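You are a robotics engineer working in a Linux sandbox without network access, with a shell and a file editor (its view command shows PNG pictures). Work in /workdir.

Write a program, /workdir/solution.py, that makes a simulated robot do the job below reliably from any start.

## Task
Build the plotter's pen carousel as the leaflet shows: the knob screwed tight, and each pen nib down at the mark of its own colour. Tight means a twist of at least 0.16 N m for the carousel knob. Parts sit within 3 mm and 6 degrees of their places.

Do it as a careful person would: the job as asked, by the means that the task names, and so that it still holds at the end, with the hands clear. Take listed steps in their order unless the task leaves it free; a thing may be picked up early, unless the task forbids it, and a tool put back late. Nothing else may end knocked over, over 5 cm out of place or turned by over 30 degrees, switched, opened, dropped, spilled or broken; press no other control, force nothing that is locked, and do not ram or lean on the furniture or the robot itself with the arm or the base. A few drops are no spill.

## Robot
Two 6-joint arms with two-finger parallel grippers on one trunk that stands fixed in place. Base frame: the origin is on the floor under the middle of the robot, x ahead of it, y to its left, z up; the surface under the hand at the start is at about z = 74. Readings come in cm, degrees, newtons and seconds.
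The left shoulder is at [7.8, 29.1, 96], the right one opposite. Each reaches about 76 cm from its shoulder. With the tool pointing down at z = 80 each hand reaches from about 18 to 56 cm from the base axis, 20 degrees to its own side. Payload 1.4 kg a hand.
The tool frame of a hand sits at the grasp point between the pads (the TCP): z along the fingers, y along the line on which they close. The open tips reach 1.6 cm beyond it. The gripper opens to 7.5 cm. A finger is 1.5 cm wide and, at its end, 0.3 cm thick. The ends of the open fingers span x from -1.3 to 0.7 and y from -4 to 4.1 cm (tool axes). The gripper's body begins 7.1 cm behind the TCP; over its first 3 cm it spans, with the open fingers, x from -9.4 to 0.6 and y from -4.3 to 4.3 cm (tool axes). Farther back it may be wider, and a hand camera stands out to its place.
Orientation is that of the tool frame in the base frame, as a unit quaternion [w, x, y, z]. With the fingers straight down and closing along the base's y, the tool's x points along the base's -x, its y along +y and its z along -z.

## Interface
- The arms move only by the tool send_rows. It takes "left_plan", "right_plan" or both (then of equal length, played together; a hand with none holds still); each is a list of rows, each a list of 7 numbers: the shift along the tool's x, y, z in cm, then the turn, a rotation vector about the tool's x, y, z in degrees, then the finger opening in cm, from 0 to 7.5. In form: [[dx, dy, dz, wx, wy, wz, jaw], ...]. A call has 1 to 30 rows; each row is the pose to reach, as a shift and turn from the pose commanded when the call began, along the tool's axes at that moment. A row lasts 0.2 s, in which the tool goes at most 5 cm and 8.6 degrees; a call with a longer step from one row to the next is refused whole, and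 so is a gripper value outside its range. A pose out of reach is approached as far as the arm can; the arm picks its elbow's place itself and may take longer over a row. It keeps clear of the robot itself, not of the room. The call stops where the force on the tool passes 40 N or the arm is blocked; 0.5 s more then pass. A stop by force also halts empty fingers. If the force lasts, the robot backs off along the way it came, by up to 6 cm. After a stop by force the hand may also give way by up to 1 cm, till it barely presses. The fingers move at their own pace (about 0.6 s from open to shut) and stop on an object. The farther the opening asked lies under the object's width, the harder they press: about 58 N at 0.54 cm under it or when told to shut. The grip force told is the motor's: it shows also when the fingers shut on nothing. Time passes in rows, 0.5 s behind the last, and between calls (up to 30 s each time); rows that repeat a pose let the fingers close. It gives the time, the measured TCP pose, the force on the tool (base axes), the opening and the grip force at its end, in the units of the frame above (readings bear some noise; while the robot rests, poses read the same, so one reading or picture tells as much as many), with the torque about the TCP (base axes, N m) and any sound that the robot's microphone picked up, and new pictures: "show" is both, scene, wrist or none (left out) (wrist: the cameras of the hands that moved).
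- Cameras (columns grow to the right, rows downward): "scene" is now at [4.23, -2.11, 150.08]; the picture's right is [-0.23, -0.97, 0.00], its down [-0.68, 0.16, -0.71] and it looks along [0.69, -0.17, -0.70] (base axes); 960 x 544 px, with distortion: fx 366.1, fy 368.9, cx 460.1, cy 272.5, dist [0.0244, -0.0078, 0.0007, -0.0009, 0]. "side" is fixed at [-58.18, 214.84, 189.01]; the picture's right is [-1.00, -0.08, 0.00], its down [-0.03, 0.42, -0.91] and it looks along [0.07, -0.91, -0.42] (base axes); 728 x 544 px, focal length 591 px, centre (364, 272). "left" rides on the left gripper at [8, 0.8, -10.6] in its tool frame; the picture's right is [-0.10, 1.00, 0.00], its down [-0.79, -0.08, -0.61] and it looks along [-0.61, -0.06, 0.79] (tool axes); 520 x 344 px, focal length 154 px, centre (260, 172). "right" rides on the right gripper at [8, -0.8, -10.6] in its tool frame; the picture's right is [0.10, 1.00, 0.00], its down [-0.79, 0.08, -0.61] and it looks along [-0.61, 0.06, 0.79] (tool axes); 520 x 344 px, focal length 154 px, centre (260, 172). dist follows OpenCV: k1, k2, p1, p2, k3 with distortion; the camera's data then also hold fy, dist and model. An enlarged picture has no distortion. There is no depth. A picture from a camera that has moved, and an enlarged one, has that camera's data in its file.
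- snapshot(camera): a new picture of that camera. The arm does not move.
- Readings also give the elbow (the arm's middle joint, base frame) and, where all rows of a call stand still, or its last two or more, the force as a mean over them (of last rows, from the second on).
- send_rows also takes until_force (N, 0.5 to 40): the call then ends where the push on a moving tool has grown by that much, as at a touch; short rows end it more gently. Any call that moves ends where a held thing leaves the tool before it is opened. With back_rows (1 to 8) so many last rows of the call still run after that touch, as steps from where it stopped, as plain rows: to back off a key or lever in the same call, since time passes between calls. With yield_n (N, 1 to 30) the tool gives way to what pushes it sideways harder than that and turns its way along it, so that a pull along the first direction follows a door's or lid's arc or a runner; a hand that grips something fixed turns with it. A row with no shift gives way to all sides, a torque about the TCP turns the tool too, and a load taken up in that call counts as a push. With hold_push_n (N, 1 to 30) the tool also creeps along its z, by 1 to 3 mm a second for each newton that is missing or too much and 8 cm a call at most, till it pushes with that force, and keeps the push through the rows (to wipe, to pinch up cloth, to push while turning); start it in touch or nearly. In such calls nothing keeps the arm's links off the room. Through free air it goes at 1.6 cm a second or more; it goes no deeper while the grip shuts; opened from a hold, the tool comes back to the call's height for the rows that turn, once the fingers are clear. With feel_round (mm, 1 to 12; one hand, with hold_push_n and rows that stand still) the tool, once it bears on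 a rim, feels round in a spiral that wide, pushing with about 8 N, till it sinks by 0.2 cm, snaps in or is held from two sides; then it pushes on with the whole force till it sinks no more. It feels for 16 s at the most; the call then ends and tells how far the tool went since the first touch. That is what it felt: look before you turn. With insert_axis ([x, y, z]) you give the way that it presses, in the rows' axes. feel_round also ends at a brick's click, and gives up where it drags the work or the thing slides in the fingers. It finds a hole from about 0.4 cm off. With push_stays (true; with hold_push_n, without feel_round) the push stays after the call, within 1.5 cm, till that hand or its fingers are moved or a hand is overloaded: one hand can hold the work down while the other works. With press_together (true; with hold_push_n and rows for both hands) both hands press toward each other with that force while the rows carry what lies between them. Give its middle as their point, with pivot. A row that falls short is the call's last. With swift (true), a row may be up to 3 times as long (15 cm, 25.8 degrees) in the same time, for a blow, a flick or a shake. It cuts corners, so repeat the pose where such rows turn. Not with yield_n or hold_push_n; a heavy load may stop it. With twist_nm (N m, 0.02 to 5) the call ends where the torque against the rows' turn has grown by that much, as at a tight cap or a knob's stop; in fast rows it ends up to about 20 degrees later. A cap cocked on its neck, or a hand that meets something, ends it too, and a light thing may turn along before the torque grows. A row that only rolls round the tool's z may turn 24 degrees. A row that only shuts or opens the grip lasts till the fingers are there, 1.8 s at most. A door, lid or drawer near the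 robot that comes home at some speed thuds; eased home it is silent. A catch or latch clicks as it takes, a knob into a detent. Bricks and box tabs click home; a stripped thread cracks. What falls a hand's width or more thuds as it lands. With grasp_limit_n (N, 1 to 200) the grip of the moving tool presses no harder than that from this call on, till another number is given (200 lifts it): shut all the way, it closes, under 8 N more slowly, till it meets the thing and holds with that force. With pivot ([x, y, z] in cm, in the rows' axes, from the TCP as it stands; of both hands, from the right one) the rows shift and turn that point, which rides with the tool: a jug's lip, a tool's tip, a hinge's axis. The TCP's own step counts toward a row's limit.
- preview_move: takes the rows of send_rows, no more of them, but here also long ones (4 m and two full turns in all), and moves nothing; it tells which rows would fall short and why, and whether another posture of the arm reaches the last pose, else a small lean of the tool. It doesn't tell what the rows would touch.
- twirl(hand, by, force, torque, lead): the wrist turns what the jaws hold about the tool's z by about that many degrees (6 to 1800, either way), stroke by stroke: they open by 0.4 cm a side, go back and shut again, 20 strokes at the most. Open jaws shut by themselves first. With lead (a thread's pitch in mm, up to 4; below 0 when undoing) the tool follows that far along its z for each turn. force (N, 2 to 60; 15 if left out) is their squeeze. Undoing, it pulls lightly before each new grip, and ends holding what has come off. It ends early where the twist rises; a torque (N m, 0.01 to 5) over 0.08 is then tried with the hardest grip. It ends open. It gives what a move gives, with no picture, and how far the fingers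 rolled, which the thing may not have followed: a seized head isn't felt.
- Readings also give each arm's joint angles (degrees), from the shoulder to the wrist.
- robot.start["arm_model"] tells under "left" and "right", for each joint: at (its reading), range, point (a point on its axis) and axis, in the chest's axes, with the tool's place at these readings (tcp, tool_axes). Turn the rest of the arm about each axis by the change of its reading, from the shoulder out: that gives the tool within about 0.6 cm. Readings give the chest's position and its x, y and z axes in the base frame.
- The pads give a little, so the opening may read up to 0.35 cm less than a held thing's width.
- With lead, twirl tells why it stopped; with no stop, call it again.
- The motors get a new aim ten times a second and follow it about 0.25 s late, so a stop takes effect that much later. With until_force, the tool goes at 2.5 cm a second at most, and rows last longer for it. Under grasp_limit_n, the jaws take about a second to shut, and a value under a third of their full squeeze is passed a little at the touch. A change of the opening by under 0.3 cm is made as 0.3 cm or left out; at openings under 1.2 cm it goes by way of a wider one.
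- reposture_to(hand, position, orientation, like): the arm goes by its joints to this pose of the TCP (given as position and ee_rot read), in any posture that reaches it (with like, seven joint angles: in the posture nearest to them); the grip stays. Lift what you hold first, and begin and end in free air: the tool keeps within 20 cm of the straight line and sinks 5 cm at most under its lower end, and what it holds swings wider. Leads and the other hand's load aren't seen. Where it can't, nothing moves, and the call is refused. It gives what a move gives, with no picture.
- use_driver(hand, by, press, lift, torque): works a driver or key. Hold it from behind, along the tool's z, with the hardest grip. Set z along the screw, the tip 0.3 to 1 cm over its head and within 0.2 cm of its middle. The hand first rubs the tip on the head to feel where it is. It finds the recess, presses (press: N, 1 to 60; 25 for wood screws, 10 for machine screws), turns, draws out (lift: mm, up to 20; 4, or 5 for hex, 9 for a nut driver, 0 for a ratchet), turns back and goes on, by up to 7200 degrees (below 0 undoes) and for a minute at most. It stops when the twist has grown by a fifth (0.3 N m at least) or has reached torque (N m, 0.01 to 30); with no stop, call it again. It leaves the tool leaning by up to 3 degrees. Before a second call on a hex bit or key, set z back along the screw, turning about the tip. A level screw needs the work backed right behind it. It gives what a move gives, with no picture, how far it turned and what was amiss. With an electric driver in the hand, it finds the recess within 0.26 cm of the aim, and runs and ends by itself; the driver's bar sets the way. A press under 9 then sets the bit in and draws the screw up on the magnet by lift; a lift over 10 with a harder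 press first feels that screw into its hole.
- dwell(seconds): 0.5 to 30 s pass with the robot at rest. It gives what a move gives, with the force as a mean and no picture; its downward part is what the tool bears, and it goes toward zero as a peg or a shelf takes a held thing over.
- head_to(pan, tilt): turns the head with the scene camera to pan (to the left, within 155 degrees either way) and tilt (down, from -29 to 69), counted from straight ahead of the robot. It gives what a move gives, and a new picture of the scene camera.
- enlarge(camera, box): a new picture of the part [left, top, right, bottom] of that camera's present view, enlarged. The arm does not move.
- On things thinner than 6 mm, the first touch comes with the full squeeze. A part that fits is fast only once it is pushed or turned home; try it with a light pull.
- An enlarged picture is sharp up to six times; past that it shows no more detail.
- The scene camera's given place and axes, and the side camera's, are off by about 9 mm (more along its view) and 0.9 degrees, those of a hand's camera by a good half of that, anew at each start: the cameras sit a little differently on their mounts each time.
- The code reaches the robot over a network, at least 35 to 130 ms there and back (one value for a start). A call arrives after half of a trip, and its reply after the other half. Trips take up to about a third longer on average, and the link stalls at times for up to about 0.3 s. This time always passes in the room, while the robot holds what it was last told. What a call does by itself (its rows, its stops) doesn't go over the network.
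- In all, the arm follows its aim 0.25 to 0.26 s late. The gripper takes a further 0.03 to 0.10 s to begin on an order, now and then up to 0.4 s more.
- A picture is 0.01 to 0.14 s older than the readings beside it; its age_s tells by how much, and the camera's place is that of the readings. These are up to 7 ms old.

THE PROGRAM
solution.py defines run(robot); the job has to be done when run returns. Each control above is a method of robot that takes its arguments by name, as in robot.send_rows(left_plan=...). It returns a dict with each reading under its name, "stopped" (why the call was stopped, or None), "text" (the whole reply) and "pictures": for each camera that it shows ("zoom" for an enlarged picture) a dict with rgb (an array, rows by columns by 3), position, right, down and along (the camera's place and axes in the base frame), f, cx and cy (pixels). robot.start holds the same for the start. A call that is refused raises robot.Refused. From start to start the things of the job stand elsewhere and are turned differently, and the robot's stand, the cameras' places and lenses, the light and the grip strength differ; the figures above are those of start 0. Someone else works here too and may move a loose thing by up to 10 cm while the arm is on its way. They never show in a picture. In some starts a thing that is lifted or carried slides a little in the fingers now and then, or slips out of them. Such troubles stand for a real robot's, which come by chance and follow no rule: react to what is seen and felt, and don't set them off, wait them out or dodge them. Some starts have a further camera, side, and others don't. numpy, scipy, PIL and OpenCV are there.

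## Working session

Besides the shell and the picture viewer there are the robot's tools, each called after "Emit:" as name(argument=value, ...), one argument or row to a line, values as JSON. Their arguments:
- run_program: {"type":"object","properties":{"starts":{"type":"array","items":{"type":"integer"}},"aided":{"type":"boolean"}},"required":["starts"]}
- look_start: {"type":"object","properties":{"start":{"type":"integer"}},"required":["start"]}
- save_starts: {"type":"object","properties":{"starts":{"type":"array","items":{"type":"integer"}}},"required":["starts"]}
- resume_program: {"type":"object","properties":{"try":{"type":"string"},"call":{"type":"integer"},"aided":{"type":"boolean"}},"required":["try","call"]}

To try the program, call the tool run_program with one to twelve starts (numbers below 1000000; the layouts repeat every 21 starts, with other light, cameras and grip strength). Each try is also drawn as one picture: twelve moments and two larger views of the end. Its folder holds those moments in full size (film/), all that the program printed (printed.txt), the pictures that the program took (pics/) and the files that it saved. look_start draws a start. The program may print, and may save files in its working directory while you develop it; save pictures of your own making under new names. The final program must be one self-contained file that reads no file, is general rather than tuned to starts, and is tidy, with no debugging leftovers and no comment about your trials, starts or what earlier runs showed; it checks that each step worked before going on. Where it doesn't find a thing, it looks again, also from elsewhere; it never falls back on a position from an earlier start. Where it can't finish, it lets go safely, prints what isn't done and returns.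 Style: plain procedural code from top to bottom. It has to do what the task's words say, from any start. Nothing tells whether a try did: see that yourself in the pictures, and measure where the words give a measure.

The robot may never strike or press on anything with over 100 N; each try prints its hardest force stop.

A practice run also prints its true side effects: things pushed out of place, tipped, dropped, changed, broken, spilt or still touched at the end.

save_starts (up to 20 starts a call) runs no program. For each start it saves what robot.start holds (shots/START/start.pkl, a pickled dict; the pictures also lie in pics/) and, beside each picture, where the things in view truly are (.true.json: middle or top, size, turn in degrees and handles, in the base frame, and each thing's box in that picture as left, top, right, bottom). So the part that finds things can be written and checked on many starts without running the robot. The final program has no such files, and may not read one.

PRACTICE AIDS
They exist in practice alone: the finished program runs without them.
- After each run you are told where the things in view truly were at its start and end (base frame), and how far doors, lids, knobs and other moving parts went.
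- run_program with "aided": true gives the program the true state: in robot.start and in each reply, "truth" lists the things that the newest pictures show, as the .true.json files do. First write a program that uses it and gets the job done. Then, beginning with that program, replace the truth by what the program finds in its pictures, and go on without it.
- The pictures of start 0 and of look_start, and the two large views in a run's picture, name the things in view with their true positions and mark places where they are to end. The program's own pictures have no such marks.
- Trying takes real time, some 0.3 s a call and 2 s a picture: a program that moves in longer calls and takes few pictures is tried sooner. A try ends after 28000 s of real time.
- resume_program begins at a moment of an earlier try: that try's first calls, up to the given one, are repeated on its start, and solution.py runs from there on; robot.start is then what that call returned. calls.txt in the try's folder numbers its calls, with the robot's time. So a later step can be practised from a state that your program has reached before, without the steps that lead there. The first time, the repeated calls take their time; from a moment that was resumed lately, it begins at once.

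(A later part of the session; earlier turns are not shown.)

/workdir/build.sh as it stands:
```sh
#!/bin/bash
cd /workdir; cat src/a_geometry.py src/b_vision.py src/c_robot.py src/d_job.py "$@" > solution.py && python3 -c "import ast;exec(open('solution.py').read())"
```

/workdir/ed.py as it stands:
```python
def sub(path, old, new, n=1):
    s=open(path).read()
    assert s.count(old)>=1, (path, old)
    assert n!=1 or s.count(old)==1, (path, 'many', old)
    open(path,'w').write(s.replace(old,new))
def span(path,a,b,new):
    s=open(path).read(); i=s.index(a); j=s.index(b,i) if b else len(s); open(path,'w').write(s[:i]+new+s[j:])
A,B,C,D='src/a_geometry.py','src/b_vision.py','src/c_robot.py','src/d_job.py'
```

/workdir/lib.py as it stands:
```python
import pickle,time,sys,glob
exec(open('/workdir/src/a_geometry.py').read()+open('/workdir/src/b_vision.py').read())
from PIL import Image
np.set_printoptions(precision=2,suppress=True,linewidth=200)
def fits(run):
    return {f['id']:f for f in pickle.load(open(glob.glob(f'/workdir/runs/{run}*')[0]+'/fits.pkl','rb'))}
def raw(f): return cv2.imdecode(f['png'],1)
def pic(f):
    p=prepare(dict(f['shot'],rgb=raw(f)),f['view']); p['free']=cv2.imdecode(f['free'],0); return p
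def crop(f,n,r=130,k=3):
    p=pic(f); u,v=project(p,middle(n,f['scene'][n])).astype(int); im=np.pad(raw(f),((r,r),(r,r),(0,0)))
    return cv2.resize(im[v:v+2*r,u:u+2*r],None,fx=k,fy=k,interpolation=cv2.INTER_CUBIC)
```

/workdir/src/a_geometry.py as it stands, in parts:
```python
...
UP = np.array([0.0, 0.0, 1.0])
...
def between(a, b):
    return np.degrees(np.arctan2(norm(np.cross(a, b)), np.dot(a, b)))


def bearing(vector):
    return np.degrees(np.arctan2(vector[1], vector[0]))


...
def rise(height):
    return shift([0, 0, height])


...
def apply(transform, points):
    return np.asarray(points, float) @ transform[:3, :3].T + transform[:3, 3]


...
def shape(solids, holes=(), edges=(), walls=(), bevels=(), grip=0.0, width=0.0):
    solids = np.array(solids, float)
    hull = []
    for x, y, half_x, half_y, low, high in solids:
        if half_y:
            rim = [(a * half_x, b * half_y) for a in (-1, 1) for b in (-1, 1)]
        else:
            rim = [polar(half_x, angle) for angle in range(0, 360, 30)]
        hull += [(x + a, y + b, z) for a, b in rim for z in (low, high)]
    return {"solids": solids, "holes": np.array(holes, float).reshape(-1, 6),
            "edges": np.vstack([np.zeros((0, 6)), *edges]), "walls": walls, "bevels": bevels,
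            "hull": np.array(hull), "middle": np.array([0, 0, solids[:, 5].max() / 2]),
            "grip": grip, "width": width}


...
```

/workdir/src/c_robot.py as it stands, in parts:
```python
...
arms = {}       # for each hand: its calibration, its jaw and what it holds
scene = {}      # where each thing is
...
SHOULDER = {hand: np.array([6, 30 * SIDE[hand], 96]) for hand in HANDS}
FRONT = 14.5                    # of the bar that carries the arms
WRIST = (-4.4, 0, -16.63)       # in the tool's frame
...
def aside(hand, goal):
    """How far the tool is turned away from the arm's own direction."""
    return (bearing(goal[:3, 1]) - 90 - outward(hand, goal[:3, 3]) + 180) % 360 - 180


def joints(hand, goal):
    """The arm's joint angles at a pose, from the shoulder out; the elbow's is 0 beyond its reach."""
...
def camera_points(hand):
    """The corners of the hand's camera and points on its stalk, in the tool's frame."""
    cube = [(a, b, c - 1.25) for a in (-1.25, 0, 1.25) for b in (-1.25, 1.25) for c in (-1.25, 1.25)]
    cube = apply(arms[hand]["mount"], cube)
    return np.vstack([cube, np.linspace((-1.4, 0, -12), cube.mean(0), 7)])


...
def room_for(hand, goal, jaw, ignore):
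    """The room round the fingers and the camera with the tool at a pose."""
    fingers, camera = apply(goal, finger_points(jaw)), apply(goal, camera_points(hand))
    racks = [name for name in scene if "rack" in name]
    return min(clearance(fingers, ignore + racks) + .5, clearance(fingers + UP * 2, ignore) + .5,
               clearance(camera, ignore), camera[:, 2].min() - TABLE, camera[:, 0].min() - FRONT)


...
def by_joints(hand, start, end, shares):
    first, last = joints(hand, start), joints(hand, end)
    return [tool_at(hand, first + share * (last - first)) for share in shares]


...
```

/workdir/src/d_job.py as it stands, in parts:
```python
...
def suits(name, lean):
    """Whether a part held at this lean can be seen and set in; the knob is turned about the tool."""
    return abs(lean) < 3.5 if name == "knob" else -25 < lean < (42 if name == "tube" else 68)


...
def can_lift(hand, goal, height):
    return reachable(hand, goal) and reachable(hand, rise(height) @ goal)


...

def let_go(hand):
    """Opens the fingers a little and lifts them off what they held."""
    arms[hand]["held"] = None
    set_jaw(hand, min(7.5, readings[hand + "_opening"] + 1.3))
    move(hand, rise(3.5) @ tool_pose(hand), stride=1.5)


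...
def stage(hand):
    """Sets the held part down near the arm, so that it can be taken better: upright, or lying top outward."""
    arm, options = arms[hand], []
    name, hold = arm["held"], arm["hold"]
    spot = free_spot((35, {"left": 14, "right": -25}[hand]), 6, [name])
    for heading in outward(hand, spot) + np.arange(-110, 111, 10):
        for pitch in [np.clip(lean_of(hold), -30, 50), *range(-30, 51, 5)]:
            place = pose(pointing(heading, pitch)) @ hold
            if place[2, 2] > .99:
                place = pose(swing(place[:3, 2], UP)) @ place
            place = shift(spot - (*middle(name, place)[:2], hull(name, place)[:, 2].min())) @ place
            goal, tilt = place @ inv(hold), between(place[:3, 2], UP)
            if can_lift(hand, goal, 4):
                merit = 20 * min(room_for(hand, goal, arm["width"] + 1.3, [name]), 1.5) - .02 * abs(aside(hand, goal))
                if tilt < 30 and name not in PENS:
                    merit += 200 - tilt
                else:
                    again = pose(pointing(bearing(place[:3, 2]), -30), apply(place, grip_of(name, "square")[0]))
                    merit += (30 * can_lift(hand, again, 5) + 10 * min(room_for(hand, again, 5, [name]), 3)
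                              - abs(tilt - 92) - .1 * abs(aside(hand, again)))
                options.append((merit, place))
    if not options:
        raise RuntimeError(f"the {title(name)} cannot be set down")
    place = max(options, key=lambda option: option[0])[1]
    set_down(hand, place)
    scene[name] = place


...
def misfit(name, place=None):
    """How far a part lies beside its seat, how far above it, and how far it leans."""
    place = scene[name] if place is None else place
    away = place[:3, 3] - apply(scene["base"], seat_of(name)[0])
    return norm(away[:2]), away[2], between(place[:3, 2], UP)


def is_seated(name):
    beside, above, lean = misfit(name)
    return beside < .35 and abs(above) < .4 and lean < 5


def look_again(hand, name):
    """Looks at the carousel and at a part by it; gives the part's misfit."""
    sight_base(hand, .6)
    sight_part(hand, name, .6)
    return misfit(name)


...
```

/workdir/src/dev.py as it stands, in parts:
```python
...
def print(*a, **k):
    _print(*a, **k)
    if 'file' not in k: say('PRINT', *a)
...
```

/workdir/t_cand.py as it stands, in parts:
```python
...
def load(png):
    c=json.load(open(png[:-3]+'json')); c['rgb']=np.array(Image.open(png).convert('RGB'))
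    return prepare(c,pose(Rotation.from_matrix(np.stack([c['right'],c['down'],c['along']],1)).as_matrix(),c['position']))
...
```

Emit:
run_program(
  starts=[10,19,2,5],
  aided=true,
)

```text
start 10: the program ran to its end; ended at 1950 s after 1120 calls; force stops 0; side effects: none; picture: runs/021_start10/film.png
truly, at the start (base frame, cm): carousel base middle [51.9, -7.4, 77.6], turned -92.0 degrees; spacer tube middle [62.6, -47.8, 75.9], turned -81.0 degrees; guide disc middle [60.2, 24.2, 75.7], turned -47.0 degrees; black carousel pen middle [45.8, 15.6, 79.2], turned -95.0 degrees; red carousel pen middle [47.3, -34.7, 79.2], turned -92.0 degrees; orange carousel pen middle [47.0, -43.5, 79.2], turned -92.0 degrees; yellow carousel pen middle [46.5, 24.3, 79.2], turned -95.0 degrees; green carousel pen middle [45.4, 11.2, 79.2], turned -95.0 degrees; blue carousel pen middle [47.4, -30.3, 79.2], turned -92.0 degrees; purple carousel pen middle [46.2, 20.0, 79.2], turned -95.0 degrees; pink carousel pen middle [47.1, -39.1, 79.2], turned -92.0 degrees; carousel knob middle [58.4, -39.9, 76.0], turned -44.0 degrees; carousel disc board middle [52.4, 17.2, 76.6], turned -95.0 degrees; carousel knob board middle [53.6, -37.1, 76.6], turned -92.0 degrees; small yellow t-shirt middle [34.7, 50.8, 77.5], its own corners (two of the hem, then the upper outer ends) [[26.9, 50.1, 74.5], [34.1, 51.1, 74.5], [39.8, 40.7, 74.5], [29.3, 58.3, 74.5]], the middle of its top edge [43.2, 48.4, 74.9], 21% lying open; shirt tote middle [45.2, 49.5, 77.0], turned -90.0 degrees
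truly, at the end (base frame, cm): carousel base middle [34.7, -5.4, 77.6], turned -54.0 degrees; spacer tube middle [34.8, -5.5, 76.8], turned -54.0 degrees; guide disc middle [34.8, -5.4, 79.1], turned -54.0 degrees; black carousel pen middle [32.4, -9.1, 78.8], turned 86.0 degrees; red carousel pen middle [35.8, -9.7, 78.8], turned -63.0 degrees; orange carousel pen middle [38.5, -7.7, 78.8], turned -81.0 degrees; yellow carousel pen middle [39.0, -4.4, 78.8], turned -161.0 degrees; green carousel pen middle [37.0, -1.7, 78.8], turned -107.0 degrees; blue carousel pen middle [33.8, -1.1, 78.8], turned -72.0 degrees; purple carousel pen middle [31.0, -3.2, 78.8], turned -137.0 degrees; pink carousel pen middle [30.5, -6.5, 78.8], turned -151.0 degrees; carousel knob middle [34.7, -5.4, 81.2], turned -42.0 degrees; small yellow t-shirt middle [34.7, 50.8, 77.5], its own corners (two of the hem, then the upper outer ends) [[26.9, 50.1, 74.5], [34.1, 51.1, 74.5], [39.8, 40.7, 74.5], [29.3, 58.3, 74.5]], the middle of its top edge [43.2, 48.4, 74.9], 21% lying open; shirt tote middle [45.2, 49.5, 77.0], turned -90.0 degrees; small green t-shirt middle [55.6, 50.2, 77.6], its own corners (two of the hem, then the upper outer ends) [[53.8, 49.4, 76.5], [55.9, 48.8, 74.5], [57.5, 56.3, 74.5], [58.0, 39.8, 75.2]], the middle of its top edge [61.8, 49.9, 74.5], 20% lying open; carousel knob board middle [53.5, -37.2, 76.6], turned -92.0 degrees

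start 19: the program ran to its end; ended at 1499 s after 857 calls; force stops 0; side effects: none; picture: runs/021_start19/film.png
truly, at the start (base frame, cm): carousel base middle [57.2, -9.3, 77.6], turned -105.0 degrees; spacer tube middle [61.9, -30.6, 76.2], turned -81.0 degrees; guide disc middle [62.0, 13.2, 75.7], turned 5.0 degrees; black carousel pen middle [52.0, 15.8, 79.2], turned -90.0 degrees; red carousel pen middle [52.8, -37.5, 79.2], turned -89.0 degrees; orange carousel pen middle [53.0, -46.3, 79.2], turned -89.0 degrees; yellow carousel pen middle [52.0, 24.6, 79.2], turned -90.0 degrees; green carousel pen middle [52.0, 11.4, 79.2], turned -90.0 degrees; blue carousel pen middle [52.7, -33.1, 79.2], turned -89.0 degrees; purple carousel pen middle [52.0, 20.2, 79.2], turned -90.0 degrees; pink carousel pen middle [52.9, -41.9, 79.2], turned -89.0 degrees; carousel knob middle [59.5, -47.0, 76.0], turned -4.0 degrees; carousel disc board middle [58.4, 18.0, 76.6], turned -90.0 degrees; carousel knob board middle [59.3, -39.5, 76.6], turned -89.0 degrees; small yellow t-shirt middle [39.7, 50.8, 77.5], its own corners (two of the hem, then the upper outer ends) [[31.9, 50.1, 74.5], [39.1, 51.1, 74.5], [44.8, 40.7, 74.5], [34.3, 58.3, 74.5]], the middle of its top edge [48.2, 48.4, 74.9], 21% lying open
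truly, at the end (base frame, cm): carousel base middle [35.2, -6.5, 77.6], turned -48.0 degrees; spacer tube middle [35.3, -6.5, 76.8], turned -39.0 degrees; guide disc middle [35.2, -6.5, 79.1], turned 42.0 degrees; black carousel pen middle [33.4, -10.5, 78.8], turned 85.0 degrees; red carousel pen middle [36.7, -10.6, 78.8], turned -49.0 degrees; orange carousel pen middle [39.2, -8.3, 78.8], turned 102.0 degrees; yellow carousel pen middle [39.3, -5.0, 78.8], turned -153.0 degrees; green carousel pen middle [37.1, -2.5, 78.8], turned 144.0 degrees; blue carousel pen middle [33.8, -2.4, 78.8], turned -55.0 degrees; purple carousel pen middle [31.2, -4.5, 78.8], turned 72.0 degrees; pink carousel pen middle [31.0, -7.9, 78.8], turned -132.0 degrees; carousel knob middle [35.2, -6.5, 81.2], turned 54.0 degrees; small yellow t-shirt middle [39.7, 50.8, 77.5], its own corners (two of the hem, then the upper outer ends) [[31.9, 50.1, 74.5], [39.1, 51.1, 74.5], [44.8, 40.7, 74.5], [34.3, 58.3, 74.5]], the middle of its top edge [48.2, 48.4, 74.9], 21% lying open; shirt tote middle [50.2, 49.5, 77.0], turned -90.0 degrees; carousel knob board middle [59.2, -39.4, 76.6], turned -89.0 degrees

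start 2: the program ran to its end; ended at 1655 s after 897 calls; force stops 0; side effects: none; picture: runs/021_start2/film.png
truly, at the start (base frame, cm): carousel base middle [52.8, -8.9, 77.6], turned -93.0 degrees; spacer tube middle [62.4, -48.8, 76.0], turned -63.0 degrees; guide disc middle [60.6, 13.8, 75.7], turned -27.0 degrees; black carousel pen middle [46.1, 16.3, 79.2], turned -95.0 degrees; red carousel pen middle [48.5, -37.0, 79.2], turned -85.0 degrees; orange carousel pen middle [49.3, -45.8, 79.2], turned -85.0 degrees; yellow carousel pen middle [46.9, 25.0, 79.2], turned -95.0 degrees; green carousel pen middle [45.6, 11.9, 79.2], turned -95.0 degrees; blue carousel pen middle [48.1, -32.7, 79.2], turned -85.0 degrees; purple carousel pen middle [46.5, 20.7, 79.2], turned -95.0 degrees; pink carousel pen middle [48.9, -41.4, 79.2], turned -85.0 degrees; carousel knob middle [60.8, -42.1, 76.0], turned -27.0 degrees; carousel disc board middle [52.6, 17.9, 76.6], turned -95.0 degrees; carousel knob board middle [55.0, -38.6, 76.6], turned -85.0 degrees; small yellow t-shirt middle [34.6, 50.8, 77.5], its own corners (two of the hem, then the upper outer ends) [[26.9, 50.1, 74.5], [34.1, 51.1, 74.5], [39.7, 40.7, 74.5], [29.2, 58.3, 74.5]], the middle of its top edge [43.1, 48.4, 74.9], 21% lying open; shirt tote middle [45.2, 49.5, 77.0], turned -90.0 degrees
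truly, at the end (base frame, cm): carousel base middle [34.8, -6.1, 77.6], turned -48.0 degrees; spacer tube middle [34.9, -6.1, 76.8], turned -32.0 degrees; guide disc middle [34.8, -6.1, 79.1], turned -49.0 degrees; black carousel pen middle [32.9, -10.1, 78.8], turned -80.0 degrees; red carousel pen middle [36.2, -10.3, 78.8], turned -53.0 degrees; orange carousel pen middle [38.8, -8.1, 78.8], turned -19.0 degrees; yellow carousel pen middle [39.0, -4.7, 78.8], turned -162.0 degrees; green carousel pen middle [36.7, -2.2, 78.8], turned 65.0 degrees; blue carousel pen middle [33.4, -2.0, 78.8], turned -53.0 degrees; purple carousel pen middle [30.9, -4.3, 78.8], turned -127.0 degrees; pink carousel pen middle [30.7, -7.6, 78.8], turned 92.0 degrees; carousel knob middle [34.8, -6.1, 81.2], turned 22.0 degrees; small yellow t-shirt middle [34.6, 50.8, 77.5], its own corners (two of the hem, then the upper outer ends) [[26.9, 50.1, 74.5], [34.1, 51.1, 74.5], [39.7, 40.7, 74.5], [29.2, 58.3, 74.5]], the middle of its top edge [43.1, 48.4, 74.9], 21% lying open; shirt tote middle [45.2, 49.5, 77.0], turned -90.0 degrees; small green t-shirt middle [55.6, 50.3, 77.6], its own corners (two of the hem, then the upper outer ends) [[53.8, 49.4, 76.5], [55.9, 48.8, 74.5], [57.5, 56.3, 74.5], [58.0, 39.8, 75.2]], the middle of its top edge [61.8, 49.9, 74.5], 20% lying open; carousel knob board middle [55.0, -38.6, 76.6], turned -85.0 degrees

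start 5: the program ran to its end; ended at 1557 s after 842 calls; force stops 0; side effects: none; picture: runs/021_start5/film.png
truly, at the start (base frame, cm): carousel base middle [51.8, -16.2, 77.6], turned -102.0 degrees; spacer tube middle [53.4, -42.8, 76.2], turned -54.0 degrees; guide disc middle [56.0, 8.9, 75.7], turned -103.0 degrees; black carousel pen middle [47.1, 10.7, 79.2], turned -94.0 degrees; red carousel pen middle [45.6, -39.5, 79.2], turned -80.0 degrees; orange carousel pen middle [47.2, -48.1, 79.2], turned -80.0 degrees; yellow carousel pen middle [47.7, 19.5, 79.2], turned -94.0 degrees; green carousel pen middle [46.8, 6.4, 79.2], turned -94.0 degrees; blue carousel pen middle [44.8, -35.2, 79.2], turned -80.0 degrees; purple carousel pen middle [47.4, 15.1, 79.2], turned -94.0 degrees; pink carousel pen middle [46.4, -43.8, 79.2], turned -80.0 degrees; carousel knob middle [61.6, -46.9, 76.0], turned 116.0 degrees; small yellow t-shirt middle [34.7, 45.8, 77.5], its own corners (two of the hem, then the upper outer ends) [[26.9, 45.1, 74.5], [34.1, 46.1, 74.5], [39.7, 35.7, 74.5], [29.3, 53.3, 74.5]], the middle of its top edge [43.2, 43.4, 74.9], 21% lying open; carousel knob board middle [52.3, -40.5, 76.6], turned -80.0 degrees; shirt tote middle [45.2, 44.5, 77.0], turned -90.0 degrees; small green t-shirt middle [55.6, 45.2, 77.6], its own corners (two of the hem, then the upper outer ends) [[53.8, 44.4, 76.5], [55.9, 43.8, 74.5], [57.5, 51.3, 74.5], [58.0, 34.8, 75.2]], the middle of its top edge [61.8, 44.9, 74.5], 20% lying open
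truly, at the end (base frame, cm): carousel base middle [35.1, -7.4, 77.6], turned -49.0 degrees; spacer tube middle [35.2, -7.3, 76.8], turned -5.0 degrees; guide disc middle [35.1, -7.4, 79.1], turned -49.0 degrees; black carousel pen middle [33.2, -11.3, 78.8], turned 39.0 degrees; red carousel pen middle [36.5, -11.5, 78.8], turned -58.0 degrees; orange carousel pen middle [39.1, -9.3, 78.8], turned -42.0 degrees; yellow carousel pen middle [39.3, -5.9, 78.8], turned -152.0 degrees; green carousel pen middle [37.0, -3.5, 78.8], turned 33.0 degrees; blue carousel pen middle [33.7, -3.2, 78.8], turned -57.0 degrees; purple carousel pen middle [31.2, -5.5, 78.8], turned -124.0 degrees; pink carousel pen middle [31.0, -8.8, 78.8], turned 141.0 degrees; carousel knob middle [35.1, -7.4, 81.2], turned 179.0 degrees; small yellow t-shirt middle [34.7, 45.8, 77.5], its own corners (two of the hem, then the upper outer ends) [[26.9, 45.1, 74.5], [34.1, 46.1, 74.5], [39.7, 35.7, 74.5], [29.3, 53.3, 74.5]], the middle of its top edge [43.2, 43.4, 74.9], 21% lying open; shirt tote middle [45.2, 44.5, 77.0], turned -90.0 degrees; carousel knob board middle [52.3, -40.5, 76.6], turned -80.0 degrees; small green t-shirt middle [55.6, 45.2, 77.6], its own corners (two of the hem, then the upper outer ends) [[53.8, 44.4, 76.5], [55.9, 43.8, 74.5], [57.5, 51.3, 74.5], [58.0, 34.8, 75.2]], the middle of its top edge [61.8, 44.9, 74.5], 20% lying open
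```

```bash
cd /workdir && ./build.sh && cp -r src old/src_v6 && grep -c DROP runs/021_*/log.txt; python3 dr.py 021_ all | grep -v 'is built' | grep . | sed 's/ true\[[^]]*\]//g' | cut -c1-420; grep -h "is built\|Stopped\|GAVE" runs/021_*/log.txt
```

```text
runs/021_start10/log.txt:10
runs/021_start19/log.txt:10
runs/021_start2/log.txt:10
runs/021_start5/log.txt:10
start10 orange r:sp20l20r2.2 DROP F[47.1 -14.7 75.2]t93 r:sp5l88r5.9 stage r:sp30l64r4.1 r:sp25l72r5.4 stage r:sp25l65r4.7 stage r:sp30l60r4.0 r:sp25l70r4.9 stage r:sp25l65r4.8 stage !no grip was found that suits the orange pen F[34.7 -23.7 75.2]t93 r:sp25l69r3.9 stage r:sp30l60r4.2 r:sp25l70r5.3 stage r:sp30l60r4.2 r:sp25l71r5.2 stage r:sp30l59r4.0 r:sp25l70r5.2 stage r:sp30l60r4.2 r:sp25l70r5.4 stage !no grip was f
start2 knob !the knob is not where it was(L66) F[58.0 -35.3 75.6]t0 r:sp15l15r2.1 stage r:sp0l0r4.8 lower 
start2 orange DROP F[50.0 -10.5 75.5]t99 r:sp46l-54r2.4 stage r:sp30l59r8.9 lower !the orange pen does not sit in its place(L222) 
start2 pink DROP F[29.6 -28.5 75.2]t94 l:sp47l-47r2.5 stage l:sp31l54r5.7 r:sp41l-50r2.4 stage r:sp30l64r8.0 !it fell short lower 
PRINT The carousel is built.
PRINT The carousel is built.
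PRINT The carousel is built.
PRINT The carousel is built.
```

```bash
cd /workdir && W=200 ./lg 021_start10 'do_step orange' 46 'L[0-9]|PRINT|->|=>|stage' | sed -n 8,46p | cut -c1-140; echo; W=200 ./lg 021_start2 'L21[3-9] ' 22 'L[0-9]|PRINT|misfit|let_go' | cut -c1-140;  grep -B4 -A3 "PRINT.*fell short" runs/021_start2/log.txt | cut -c1-200
```

```text
PRINT orange pen: the right hand did not get there: DROPPED; looking again
 L177 base 0.57 g6 at [34.3 -6.05 78.92] moved [-2.3 -1.76 0.79] [0.3 -1.2 36.9] tilt 1.2 y-54.0 t0
 => found True [34.82 -6.06 77.79] 0 [34.7, -5.4, 77.6]
 L178 base 0.67 g7 at [35.08 -3.74 77.26] moved [0.26 2.32 -0.53] [2.2 -0.1 0.1] tilt 2.2 y-54.0 t0
 -> sag -0.47 head [-1. 0.41] twist [-2.38 -3.9 1.75]
 L179 base 0.66 g7 at [35.44 -6.73 78.73] moved [0.39 -2.54 1.1] [-0.1 -0. 0.2] tilt 0.1 y-54.0 t0
 -> sag -0.59 head [-1. 0.41] twist [-1.46 -5.12 -0.52]
 L180 orange 0.10 g5 at [38.94 -7.54 79.5] moved [-0.28 1.44 0.73] [-0.2 1.2 0.] tilt 1.2 y74.0 t94
 L181 orange 0.56 g122 at [46.2 -14.44 76.81] moved [1.62 -2.66 -1.97] [-83.6 40.9 -3.5] tilt 93.0 y74.0 t94
 => found True [47.18 -14.73 75.24] 93 [46.5, -15.9, 74.9]
 -> right square pitch 5 heading 62 outward 22 lean 88 room 5.9
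 L182 orange 0.59 g7 at [46.83 -16.35 75.97] moved [-0.35 -1.62 0.73] [-0.7 0.4 0.4] tilt 94.0 y74.0 t94
 L183 orange 0.56 g1 at [46.91 -16.59 76.03] moved [0.08 -0.24 0.06] [0. -0. -0.2] tilt 93.9 y74.0 t94
 L184 orange 0.55 g3 at [46.79 -16.67 77.78] moved [0.01 -0.03 -0.16] [0.4 -0.2 0.7] tilt 93.5 y136.0 t94
 -> grip point [-0.02 -0. 1.31] lean 88.7 side 0.6
stage right
 L185 orange 0.55 g3 at [35.06 -25.07 76.93] moved [-0.03 -0.03 0.08] [-0.2 0.3 -0.1] tilt 94.1 y116.0 t93
 -> right square pitch 30 heading 40 outward 12 lean 64 room 4.1
 L186 orange 0.56 g7 at [35.4 -24.7 77.01] moved [0.4 0.3 2.17] [-1.5 1.7 -0.4] tilt 96.0 y115.0 t94
 -> right square pitch 25 heading 40 outward 13 lean 72 room 5.4
 L187 orange 0.56 g7 at [35.22 -24.81 76.99] moved [-0.18 -0.11 -0.03] [-0.2 0.2 -0.] tilt 96.2 y115.0 t94
 L188 orange 0.57 g1 at [35.34 -24.83 76.79] moved [0.12 -0.02 -0.2] [0.7 -0.9 -0.1] tilt 95.1 y115.0 t94
 L189 orange 0.60 polished at [35.34 -24.82 76.75] moved [0.12 -0.01 -0.24] [-1.9 -3.7 0.2] tilt 94.6 y115.0 t94
 L190 orange 0.58 g3 at [35.37 -24.69 78.56] moved [0.02 0.06 -0.12] [0.1 -0.1 -0.5] tilt 94.1 y116.0 t94
 -> grip point [-0.19 0.01 1.31] lean 70.1 side -0.4
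stage right
 L191 orange 0.62 g3 at [35.05 -25. 76.88] moved [0. -0.01 0.] [-0. 0. 0.] tilt 90.0 y130.0 t89
 -> right square pitch 25 heading 39 outward 12 lean 65 room 4.7
 L192 orange 0.59 g7 at [34.5 -24.88 76.79] moved [-0.5 0.12 1.99] [-2.8 3.4 0.3] tilt 94.6 y122.0 t94
 L193 orange 0.62 g1 at [34.54 -24.89 76.8] moved [0.04 -0.01 0.] [-0.2 0.3 -0.1] tilt 94.9 y122.0 t94
 L194 orange 0.64 polished at [34.54 -24.89 76.78] moved [0.04 -0. -0.01] [-3. -2.4 0.2] tilt 94.6 y122.0 t94
 L195 orange 0.60 g3 at [34.47 -24.94 78.49] moved [-0.15 -0.12 -0.1] [0.1 -0.1 0.1] tilt 94.4 y127.0 t94
 -> grip point [-0.03 0.01 1.38] lean 69.8 side 0.2
stage right
 L196 orange 0.61 g3 at [35.07 -24.95 77.07] moved [-0. -0.01 0.04] [-0.1 0.2 -0.] tilt 89.8 y130.0 t89
 -> right square pitch 30 heading 40 outward 12 lean 60 room 4.0
 L197 orange 0.64 g7 at [34.68 -24.98 76.97] moved [-0.32 0.02 2.16] [-3. 3.5 0.4] tilt 94.4 y128.0 t94
 -> right square pitch 25 heading 40 outward 12 lean 70 room 4.9
 L198 orange 0.58 g7 at [34.45 -25.01 76.92] moved [-0.23 -0.03 -0.04] [-0.6 0.7 -0.3] tilt 95.3 y128.0 t94

 L213 orange 0.60 g1 at [39.04 -7.75 82.54] moved [-0.04 -0.06 -0.] [0. -0.2 -0.] tilt 0.3 y-22.0 t1
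 misfit orange [0.02 3.77 0.29]
 L214 base 0.59 g1 at [35.1 -5.87 77.61] moved [-0. -0.01 -0.02] [-0. 0. -0.] tilt 0.0 y-48.0 t0
 L215 orange 0.55 g1 at [39.15 -7.83 81.22] moved [0.02 0.01 0.] [0.3 0.5 0.] tilt 0.5 y-23.0 t1
 misfit orange [0.07 2.44 0.49]
 L216 base 0.57 g1 at [35.01 -5.82 77.6] moved [-0.09 0.05 -0.02] [0. -0.1 0.1] tilt 0.1 y-48.0 t0
 L217 orange 0.47 g1 at [38.93 -7.69 80.02] moved [0.03 0.04 0.01] [0.1 0.6 0.] tilt 0.7 y-23.0 t1
 L218 orange 0.51 polished at [38.9 -7.71 80.01] moved [-0.01 0.02 0.] [-0.3 -0.1 3.9] tilt 0.1 y-23.0 t1
 misfit orange [0.07 1.24 0.06]
let_go right
 L219 base 0.63 g1 at [35.06 -5.82 77.68] moved [0.06 -0. 0.05] [0. 0. -0.] tilt 0.0 y-48.0 t0
 L220 orange 0.28 g1 at [39.08 -7.84 79.65] moved [0.18 -0.12 -0.36] [0.2 0.7 -0.] tilt 0.7 y-22.0 t0
 L221 orange 0.31 polished at [39.02 -7.92 79.62] moved [0.12 -0.2 -0.39] [-3.3 3.1 -0.4] tilt 4.6 y-22.0 t0
 L222 orange 0.53 g91 at [39.03 -7.88 78.55] moved [0.13 -0.16 -1.46] [-7.2 6. 0.3] tilt 9.3 y-22.0 t0
 misfit orange [0.65 -0.18 9.35]
PRINT orange pen: the orange pen does not sit in its place; looking again
 L223 base 0.60 g6 at [35.81 -6.1 77.27] moved [-1.36 -1.79 -0.85] [0.3 -0. 41.9] tilt 0.3 y-48.0 t0
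 L224 base 0.67 g7 at [34.83 -6.24 77.59] moved [-0.82 -0.17 -0.09] [0.1 0. -0.1] tilt 0.1 y-48.0 t0
 L225 base 0.68 g7 at [34.96 -5.94 77.64] moved [0.12 0.32 0.02] [-0.2 0.2 -0.1] tilt 0.3 y-48.0 t0
 L226 orange 0.64 g5 at [39.01 -7.89 78.71] moved [0.05 -0.09 -0.07] [0.6 -0.2 -0.] tilt 0.6 y-22.0 t0
 L227 blue 0.67 g7 at [48.38 -32.75 78.83] moved [0.26 -0.26 -0.35] [-0.1 1. 0.] tilt 1.0 y-85.0 t0
 L228 blue 0.63 g1 at [48.23 -32.76 79.] moved [-0.14 -0.01 0.17] [-0.3 -0.9 0.] tilt 0.3 y-85.0 t0
  L316 pink 0.60 polished at [30.11 -7.96 86.64] moved [ 0.07  0.07 -0.04] [1.5 0.7 3.6] tilt 21.6 true [29.9, -8.1, 86.7] y80.0 t22
  #778 1469s r [29.6 -8.  89.6] n8 d[-0.21  0.11 -0.09] err[-0.07  0.01 -0.11] 0.4 F [ 0. -0. -0.] Tz -0.02 jaw 1.12 27  
line_up right
  #779 1470s r [29.6 -8.  89.6] n6 d[ 0.07 -0.01 -4.29] err[-0.07  0.01  4.29] 0.4 F [1. 1. 0.] Tz 0.03 jaw 1.12 27  
PRINT pink pen: the right hand did not get there: it fell short; looking again
find_again pink
  #780 1471s l [ 22.3  54.1 100. ] n3 d[0. 0. 0.] err[0. 0. 0.] 0.0 F [-0. -1.  0.] Tz 0.04 jaw 7.49 0  
  #781 1473s r [30.3 -7.4 92.6] n5 d[0.72 0.68 3.  ] err[ 0.02 -0.04 -0.02] 0.3 F [ 0. -0. -1.] Tz 0.0 jaw 1.12 28  
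```

```bash
cd /workdir && python3 - <<'EOF'
from lib import *
exec(open('src/c_robot.py').read())
F=fits('021_start2')
mount=None
for i in range(312,332):
    if i not in F: continue
    f=F[i]; h='right'
    if f['held'][1]!='pink': continue
    T=f['tools'][h]; arms[h]={'mount':inv(T)@f['view'],'sag':0,'twist':np.eye(3)}
    print(i,T[:3,3].round(1),'head',round(bearing(T[:3,1])-90),'pitch',round(between(T[:3,2],-UP)),'cam minx',apply(T,camera_points(h))[:,0].min().round(1),'wrist',apply(T,WRIST).round(1),joints(h,T).round())
EOF
grep -n "fell\|short\|clear of" runs/021_start2/calls.txt | head -5; sed -n 778,780p runs/021_start2/calls.txt | cut -c1-300
```

```text
313 [ 34.7 -28.1  77.8] head -91 pitch 30 cam minx 32.8 wrist [ 34.9 -40.2  90. ] [-19.  35. 108.  35. -28.  69.]
314 [29.9 -8.1 89.8] head 31 pitch 42 cam minx 16.5 wrist [ 23.2 -12.4 105.1] [ 46. -11. 127.   8.   9.  11.]
315 [29.9 -8.1 89.8] head 31 pitch 42 cam minx 16.5 wrist [ 23.2 -12.4 105.1] [ 46. -11. 127.   8.   9.  11.]
316 [29.9 -8.1 89.8] head 31 pitch 42 cam minx 16.5 wrist [ 23.2 -12.4 105.1] [ 46. -11. 127.   8.   9.  11.]
317 [30.3 -7.4 92.6] head 28 pitch 64 cam minx 16.4 wrist [ 18.8 -13.4 103.9] [ 52. -20. 142. -18.  22.  12.]
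318 [30.3 -7.4 92.6] head 28 pitch 64 cam minx 16.4 wrist [ 18.8 -13.4 103.9] [ 52. -20. 142. -18.  22.  12.]
320 [ 22.1 -54.1  99.8] head -55 pitch 10 cam minx 21.7 wrist [ 22.9 -55.3 117. ] [-56.   4.  81.  70.  -1.  -1.]
321 [30.  -8.2 89.8] head 39 pitch 42 cam minx 17.8 wrist [ 24.  -13.3 105.2] [ 43. -11. 127.   8.   2.   3.]
322 [30.  -8.2 89.8] head 39 pitch 42 cam minx 17.8 wrist [ 23.9 -13.3 105.1] [ 43. -11. 127.   8.   2.   3.]
323 [29.9 -8.4 85.4] head 39 pitch 64 cam minx 17.7 wrist [ 19.8 -16.6  96.5] [ 44.  -1. 155. -52.   5.   2.]
324 [29.9 -8.4 85.4] head 39 pitch 64 cam minx 17.7 wrist [ 19.7 -16.6  96.5] [ 44.  -1. 155. -52.   5.   2.]
325 [30.  -8.3 83.9] head 39 pitch 64 cam minx 17.7 wrist [ 19.9 -16.5  95.3] [ 44.   5. 155. -58.   4.   2.]
326 [30.  -8.3 84. ] head 39 pitch 63 cam minx 17.7 wrist [ 20.  -16.5  95.4] [ 44.   4. 155. -57.   4.   2.]
327 [29.8 -8.3 82.8] head 39 pitch 65 cam minx 17.5 wrist [ 19.6 -16.6  93.8] [ 44.  12. 157. -68.   5.   3.]
328 [29.8 -8.3 82.8] head 39 pitch 65 cam minx 17.5 wrist [ 19.6 -16.6  93.9] [ 45.  12. 157. -68.   5.   3.]
778 1469.0 s send_rows
779 1469.8 s send_rows
780 1471.0 s send_rows
```

```bash
cd /workdir && cat > /tmp/e1.py <<'EOF'
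from ed import *
sub(C,'FRONT = 14.5 ','FRONT = 16.5 ')
sub(D,'(42 if name == "tube" else 68)','(42 if name == "tube" else 74)')
sub(D,'30 * can_lift(hand, again, 5)','30 * can_lift(hand, again, 8)')
sub(D,'''    let_go(hand)
    look_again(hand, name)
    if not is_seated(name):''','''    let_go(hand)
    scene[name] = rise(-misfit(name)[1]) @ scene[name]
    look_again(hand, name)
    if not is_seated(name):''')
EOF
python3 /tmp/e1.py; ./build.sh; for r in 21 24 31; do W=330 ./lg 020_start$r '^tighten' 60 'misfit knob|TEXT|do_step' | sed '/do_step/,$d' | tail -3; done
```

```text
 TEXT fingers rolled: 192.0 | strokes: 4 | stopped: the twist at the wrist rose to the torque asked for
 misfit knob [0.01 -0.05 0.22]
 misfit knob [0.01 -0.06 0.27]
 TEXT fingers rolled: 33.0 | strokes: 2 | stopped: the twist at the wrist rose to the torque asked for
 misfit knob [0.03 -0.05 0.29]
 misfit knob [0.03 -0.07 0.24]
 TEXT stops so far: 3 | fingers rolled: 48.0 | strokes: 2 | stopped: the twist at the wrist rose to the torque asked for
 misfit knob [0.02 -0.07 0.03]
 misfit knob [0.02 -0.07 0.09]
```

```bash
cd /workdir && for r in 10 19 2 5; do sed -n '/^tighten/,/^do_step/p' runs/021_start$r/log.txt | grep -E "TEXT.*rolled|L[0-9]+ (knob|base)|misfit" | sed -E 's/ at \[.* true/ true/; s/  */ /g' | tail -12 | cut -c1-130 | grep -v polished | paste -sd'|' | sed 's/TEXT/\n&/g' | cut -c1-420; done; python3 -c "
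import json,glob
f=sorted(glob.glob('shots/0/pics/*scene.true.json')+glob.glob('shots/0/*scene*.true.json'))[0]
d=json.load(open(f)); d=d if isinstance(d,list) else d.get('things',d)
print([t for t in d if t['name']=='carousel knob'])"
```

```text
 misfit knob [0.02 0.06 0.4 ]| 
TEXT fingers rolled: 240.0 | strokes: 4| L95 base 0.64 g1 true [34.8, -5.4, 77.6] y-53.0 t0| L96 knob 0.61 g3 true [34.8, -5.4, 81.2] y-33.0 t0| misfit knob [ 0.02 -0.02 0.23]| 
TEXT fingers rolled: 101.0 | strokes: 5 | stopped: the twist at the wrist rose to the torque asked for| L97 base 0.65 g1 true [34.7, -5.4, 77.6] y-54.0 t0| L98 knob 0.62 g3 true [34.7, -5.4, 81.2] y-42.0 t0| misfit knob [ 0.02 -0.03 0.18]| L99 base 0.69 g1 true [34.7, -5.4, 77.6] y-54.0 t0| L100 knob 0.66 g3 true [34.7, -5.4, 81.2] y-42.0 t0| misfit knob [ 0.02 -0.04 0.25]
 misfit knob [0.02 0.12 0.17]| 
TEXT fingers rolled: 240.0 | strokes: 3| L79 base 0.68 g1 true [35.2, -6.5, 77.6] y-48.0 t0| L80 knob 0.66 g3 true [35.2, -6.5, 81.3] y-65.0 t0| misfit knob [0.02 0.03 0.03]| 
TEXT fingers rolled: 189.0 | strokes: 4 | stopped: the twist at the wrist rose to the torque asked for| L81 base 0.69 g1 true [35.2, -6.5, 77.6] y-48.0 t0| L82 knob 0.65 g3 true [35.2, -6.5, 81.2] y54.0 t0| misfit knob [ 0.03 -0.05 0.1 ]| L83 base 0.71 g1 true [35.2, -6.5, 77.6] y-48.0 t0| L84 knob 0.73 g3 true [35.2, -6.5, 81.2] y54.0 t0| misfit knob [ 0.02 -0.05 0.19]
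 misfit knob [0.02 0.07 0.28]| 
TEXT fingers rolled: 240.0 | strokes: 4| L101 base 0.63 g1 true [34.8, -6.1, 77.6] y-48.0 t0| L102 knob 0.62 g3 true [34.8, -6.1, 81.2] y28.0 t0| misfit knob [ 0.02 -0.02 0.32]| 
TEXT fingers rolled: 29.0 | strokes: 2 | stopped: the twist at the wrist rose to the torque asked for| L103 base 0.64 g1 true [34.8, -6.1, 77.6] y-48.0 t0| L104 knob 0.64 g3 true [34.8, -6.1, 81.2] y22.0 t0| misfit knob [ 0.02 -0.02 0.18]| L105 base 0.67 g1 true [34.8, -6.1, 77.6] y-48.0 t0| L106 knob 0.71 g3 true [34.8, -6.1, 81.2] y22.0 t0| misfit knob [ 0.02 -0.01 0.3 ]
 misfit knob [0.04 0.1 0.45]| 
TEXT fingers rolled: 240.0 | strokes: 3| L112 base 0.67 g1 true [35.1, -7.4, 77.6] y-48.0 t0| L113 knob 0.67 g3 true [35.1, -7.4, 81.3] y54.0 t0| misfit knob [0.04 0.02 0.4 ]| 
TEXT fingers rolled: 192.0 | strokes: 4 | stopped: the twist at the wrist rose to the torque asked for| L114 base 0.66 g1 true [35.1, -7.4, 77.6] y-49.0 t0| L115 knob 0.68 g3 true [35.1, -7.4, 81.2] y179.0 t0| misfit knob [ 0.03 -0.05 0.45]| L116 base 0.70 g1 true [35.1, -7.4, 77.6] y-49.0 t0| L117 knob 0.70 g3 true [35.1, -7.4, 81.2] y179.0 t0| misfit knob [ 0.03 -0.06 0.24]
[{'name': 'carousel knob', 'centre': [61.6, -49.2, 76.0], 'size': [3.1, 3.1, 2.4], 'yaw': 26.0, 'tilt': 0, 'foot_top_z': [74.8, 77.2], 'box': [573, 291, 586, 304]}]
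```

```bash
cd /workdir && python3 - <<'EOF'
import re,glob,collections
stops=[];other=[]
for d in sorted(glob.glob('runs/01[2-9]_*')+glob.glob('runs/02*')):
    try: L=open(d+'/log.txt').read().split('\n')
    except: continue
    last=None
    for l in L:
        if 'fingers rolled' in l: last=l
        elif last and l.startswith('    misfit knob'):
            a=float(l.split('[')[1].split()[1]); 
            if 'rose to the torque' in last: stops.append(a)
            elif 'stopped' in last: other.append((d[5:],a,last.split('stopped')[1][:70]))
            last=None
print(sorted(collections.Counter(stops).items())); print(len(other),other[:12])
EOF
```

```text
[(-0.1, 1), (-0.09, 1), (-0.07, 7), (-0.06, 1), (-0.05, 11), (-0.04, 2), (-0.03, 6), (-0.02, 6), (-0.01, 4), (0.0, 2), (0.01, 1)]
6 [('012_start1', 0.54, ': the grip shut on nothing'), ('012_start1', 0.55, ': the jaws are shut, and hold nothing'), ('012_start1', 0.39, ': the grip shut on nothing'), ('012_start1', 0.23, ': the grip shut on nothing'), ('012_start1', 0.23, ': the jaws are shut, and hold nothing'), ('012_start1', 0.07, ': the grip shut on nothing')]
```

```bash
cd /workdir && grep -n twirl runs/021_start19/calls.txt | tail -2; grep -n twirl runs/021_start2/calls.txt | tail -1; cat > solution.py <<'EOF'
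def knob(r):
    return [(t['name'], t['yaw'], t['centre'][2]) for t in r.get('truth') or [] if t['name'] in ('carousel knob', 'carousel base')]
def run(robot):
    print('before', knob(robot.snapshot(camera='right')))
    for torque in (.16, .2, .24):
        r = robot.twirl(hand='right', by=60, lead=1.25, force=15, torque=torque)
        print(torque, r['stopped'], r.get('fingers rolled'), knob(robot.snapshot(camera='right')))
EOF
grep -A1 -E "twirl|'lead'" runs/021_start19/log.txt | tail -2 | cut -c1-120
```

```text
209:209 448.4 s twirl
216:216 486.3 s twirl
253:253 562.9 s twirl
  #216 486s r [34.9 -6.2 82.5]  F [-0.  0.  0.] Tz -0.05 jaw 4.71 0 {'hand': 'right', 'by': 240, 'lead': 1.25, 'force': 
    TEXT fingers rolled: 189.0 | strokes: 4 | stopped: the twist at the wrist rose to the torque asked for
```

Emit:
resume_program(
  try="021_start19",
  call=216,
  aided=true,
)

```text
start 19: the program ran to its end; ended at 521 s after 7 calls; force stops 0; side effects: none; picture: runs/022_start19/film.png
truly, at the start (base frame, cm): carousel base middle [57.2, -9.3, 77.6], turned -105.0 degrees; spacer tube middle [61.9, -30.6, 76.2], turned -81.0 degrees; guide disc middle [62.0, 13.2, 75.7], turned 5.0 degrees; black carousel pen middle [52.0, 15.8, 79.2], turned -90.0 degrees; red carousel pen middle [52.8, -37.5, 79.2], turned -89.0 degrees; orange carousel pen middle [53.0, -46.3, 79.2], turned -89.0 degrees; yellow carousel pen middle [52.0, 24.6, 79.2], turned -90.0 degrees; green carousel pen middle [52.0, 11.4, 79.2], turned -90.0 degrees; blue carousel pen middle [52.7, -33.1, 79.2], turned -89.0 degrees; purple carousel pen middle [52.0, 20.2, 79.2], turned -90.0 degrees; pink carousel pen middle [52.9, -41.9, 79.2], turned -89.0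 degrees; carousel knob middle [59.5, -47.0, 76.0], turned -4.0 degrees; carousel disc board middle [58.4, 18.0, 76.6], turned -90.0 degrees; carousel knob board middle [59.3, -39.5, 76.6], turned -89.0 degrees; small yellow t-shirt middle [39.7, 50.8, 77.5], its own corners (two of the hem, then the upper outer ends) [[31.9, 50.1, 74.5], [39.1, 51.1, 74.5], [44.8, 40.7, 74.5], [34.3, 58.3, 74.5]], the middle of its top edge [48.2, 48.4, 74.9], 21% lying open
truly, at the end (base frame, cm): carousel base middle [35.2, -6.5, 77.6], turned -48.0 degrees; spacer tube middle [35.3, -6.5, 76.8], turned -39.0 degrees; guide disc middle [35.2, -6.5, 79.1], turned 42.0 degrees; black carousel pen middle [52.0, 15.8, 79.2], turned -90.0 degrees; red carousel pen middle [52.8, -37.5, 79.2], turned -89.0 degrees; orange carousel pen middle [53.0, -46.3, 79.2], turned -89.0 degrees; yellow carousel pen middle [52.0, 24.6, 79.2], turned -90.0 degrees; green carousel pen middle [52.0, 11.4, 79.2], turned -90.0 degrees; blue carousel pen middle [52.8, -33.1, 79.2], turned -89.0 degrees; purple carousel pen middle [52.0, 20.2, 79.2], turned -90.0 degrees; pink carousel pen middle [52.9, -41.9, 79.2], turned -89.0 degrees; carousel knob middle [35.2, -6.5, 81.2], turned 54.0 degrees; small yellow t-shirt middle [39.7, 50.8, 77.5], its own corners (two of the hem, then the upper outer ends) [[31.9, 50.1, 74.5], [39.1, 51.1, 74.5], [44.8, 40.7, 74.5], [34.3, 58.3, 74.5]], the middle of its top edge [48.2, 48.4, 74.9], 21% lying open; carousel disc board middle [58.4, 18.0, 76.6], turned -90.0 degrees; shirt tote middle [50.2, 49.5, 77.0], turned -90.0 degrees; carousel knob board middle [59.3, -39.5, 76.6], turned -89.0 degrees
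before [('carousel base', -48.0, 77.6), ('carousel knob', 54.0, 81.2)]
0.16 the twist at the wrist rose to the torque asked for 0.0 [('carousel base', -48.0, 77.6), ('carousel knob', 54.0, 81.2)]
0.2 the twist at the wrist rose to the torque asked for 0.0 [('carousel base', -48.0, 77.6), ('carousel knob', 54.0, 81.2)]
0.24 None 60.0 [('carousel base', -48.0, 77.6), ('carousel knob', 54.0, 81.2)]
```

```bash
cd /workdir && ./build.sh && wc -l solution.py && (python3 -m pyflakes solution.py 2>&1 | head); awk 'length>116{print NR": "length": "$0}' solution.py | cut -c1-150; python3 - <<'EOF'
import ast,re
src=open('/workdir/solution.py').read(); t=ast.parse(src)
names=[n.name for n in t.body if isinstance(n,ast.FunctionDef)]+[x.id for n in t.body if isinstance(n,ast.Assign) for x in n.targets if isinstance(x,ast.Name)]
print('unused',[n for n in names if len(re.findall(r'\b'+n+r'\b',src))<2])
print('dups',[n for n in set(names) if names.count(n)>1])
for f in t.body:
    if isinstance(f,ast.FunctionDef):
        st={x.id for x in ast.walk(f) if isinstance(x,ast.Name) and isinstance(x.ctx,ast.Store)}|{a.arg for a in f.args.args}
        ld={x.id for x in ast.walk(f) if isinstance(x,ast.Name) and isinstance(x.ctx,ast.Load)}
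        if st-ld-{'_'}: print('unused local',f.name,st-ld-{'_'})
        if st&set(names)-{'scene'}: print('shadows',f.name,st&set(names)-{'scene'})
print(re.findall(r'open\(|pickle|truth|import .*',src))
EOF
```

```text
1549 solution.py
python3.13: No module named pyflakes
801: 117:         swept = np.vstack([apply(place, np.vstack(body)) for place in by_joints(hand, *ends, np.linspace(0, 1, 40))])
1271: 118:                 merit = 20 * min(room_for(hand, goal, arm["width"] + 1.3, [name]), 1.5) - .02 * abs(aside(hand, goal))
unused ['run']
dups []
shadows shape {'hull'}
unused local straight {'hand'}
['import suppress', 'import product', 'import cv2', 'import numpy as np', 'import inv, norm', 'import Rotation']
```

```bash
cd /workdir && cat > /tmp/e1.py <<'EOF'
from ed import *
sub(A,'''    hull = []
''','''    outline = []
''')
sub(A,'''        hull += [(x + a''','''        outline += [(x + a''')
sub(A,'"hull": np.array(hull)','"hull": np.array(outline)')
sub(C,'''        swept = np.vstack([apply(place, np.vstack(body)) for place in by_joints(hand, *ends, np.linspace(0, 1, 40))])
''','''        way = by_joints(hand, *ends, np.linspace(0, 1, 40))
        swept = np.vstack([apply(place, np.vstack(body)) for place in way])
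''')
sub(D,'''                merit = 20 * min(room_for(hand, goal, arm["width"] + 1.3, [name]), 1.5) - .02 * abs(aside(hand, goal))
''','''                room = room_for(hand, goal, arm["width"] + 1.3, [name])
                merit = 20 * min(room, 1.5) - .02 * abs(aside(hand, goal))
''')
EOF
python3 /tmp/e1.py && ./build.sh src/dev.py && cp -r src old/src_v7
```

```text
(no output)
```

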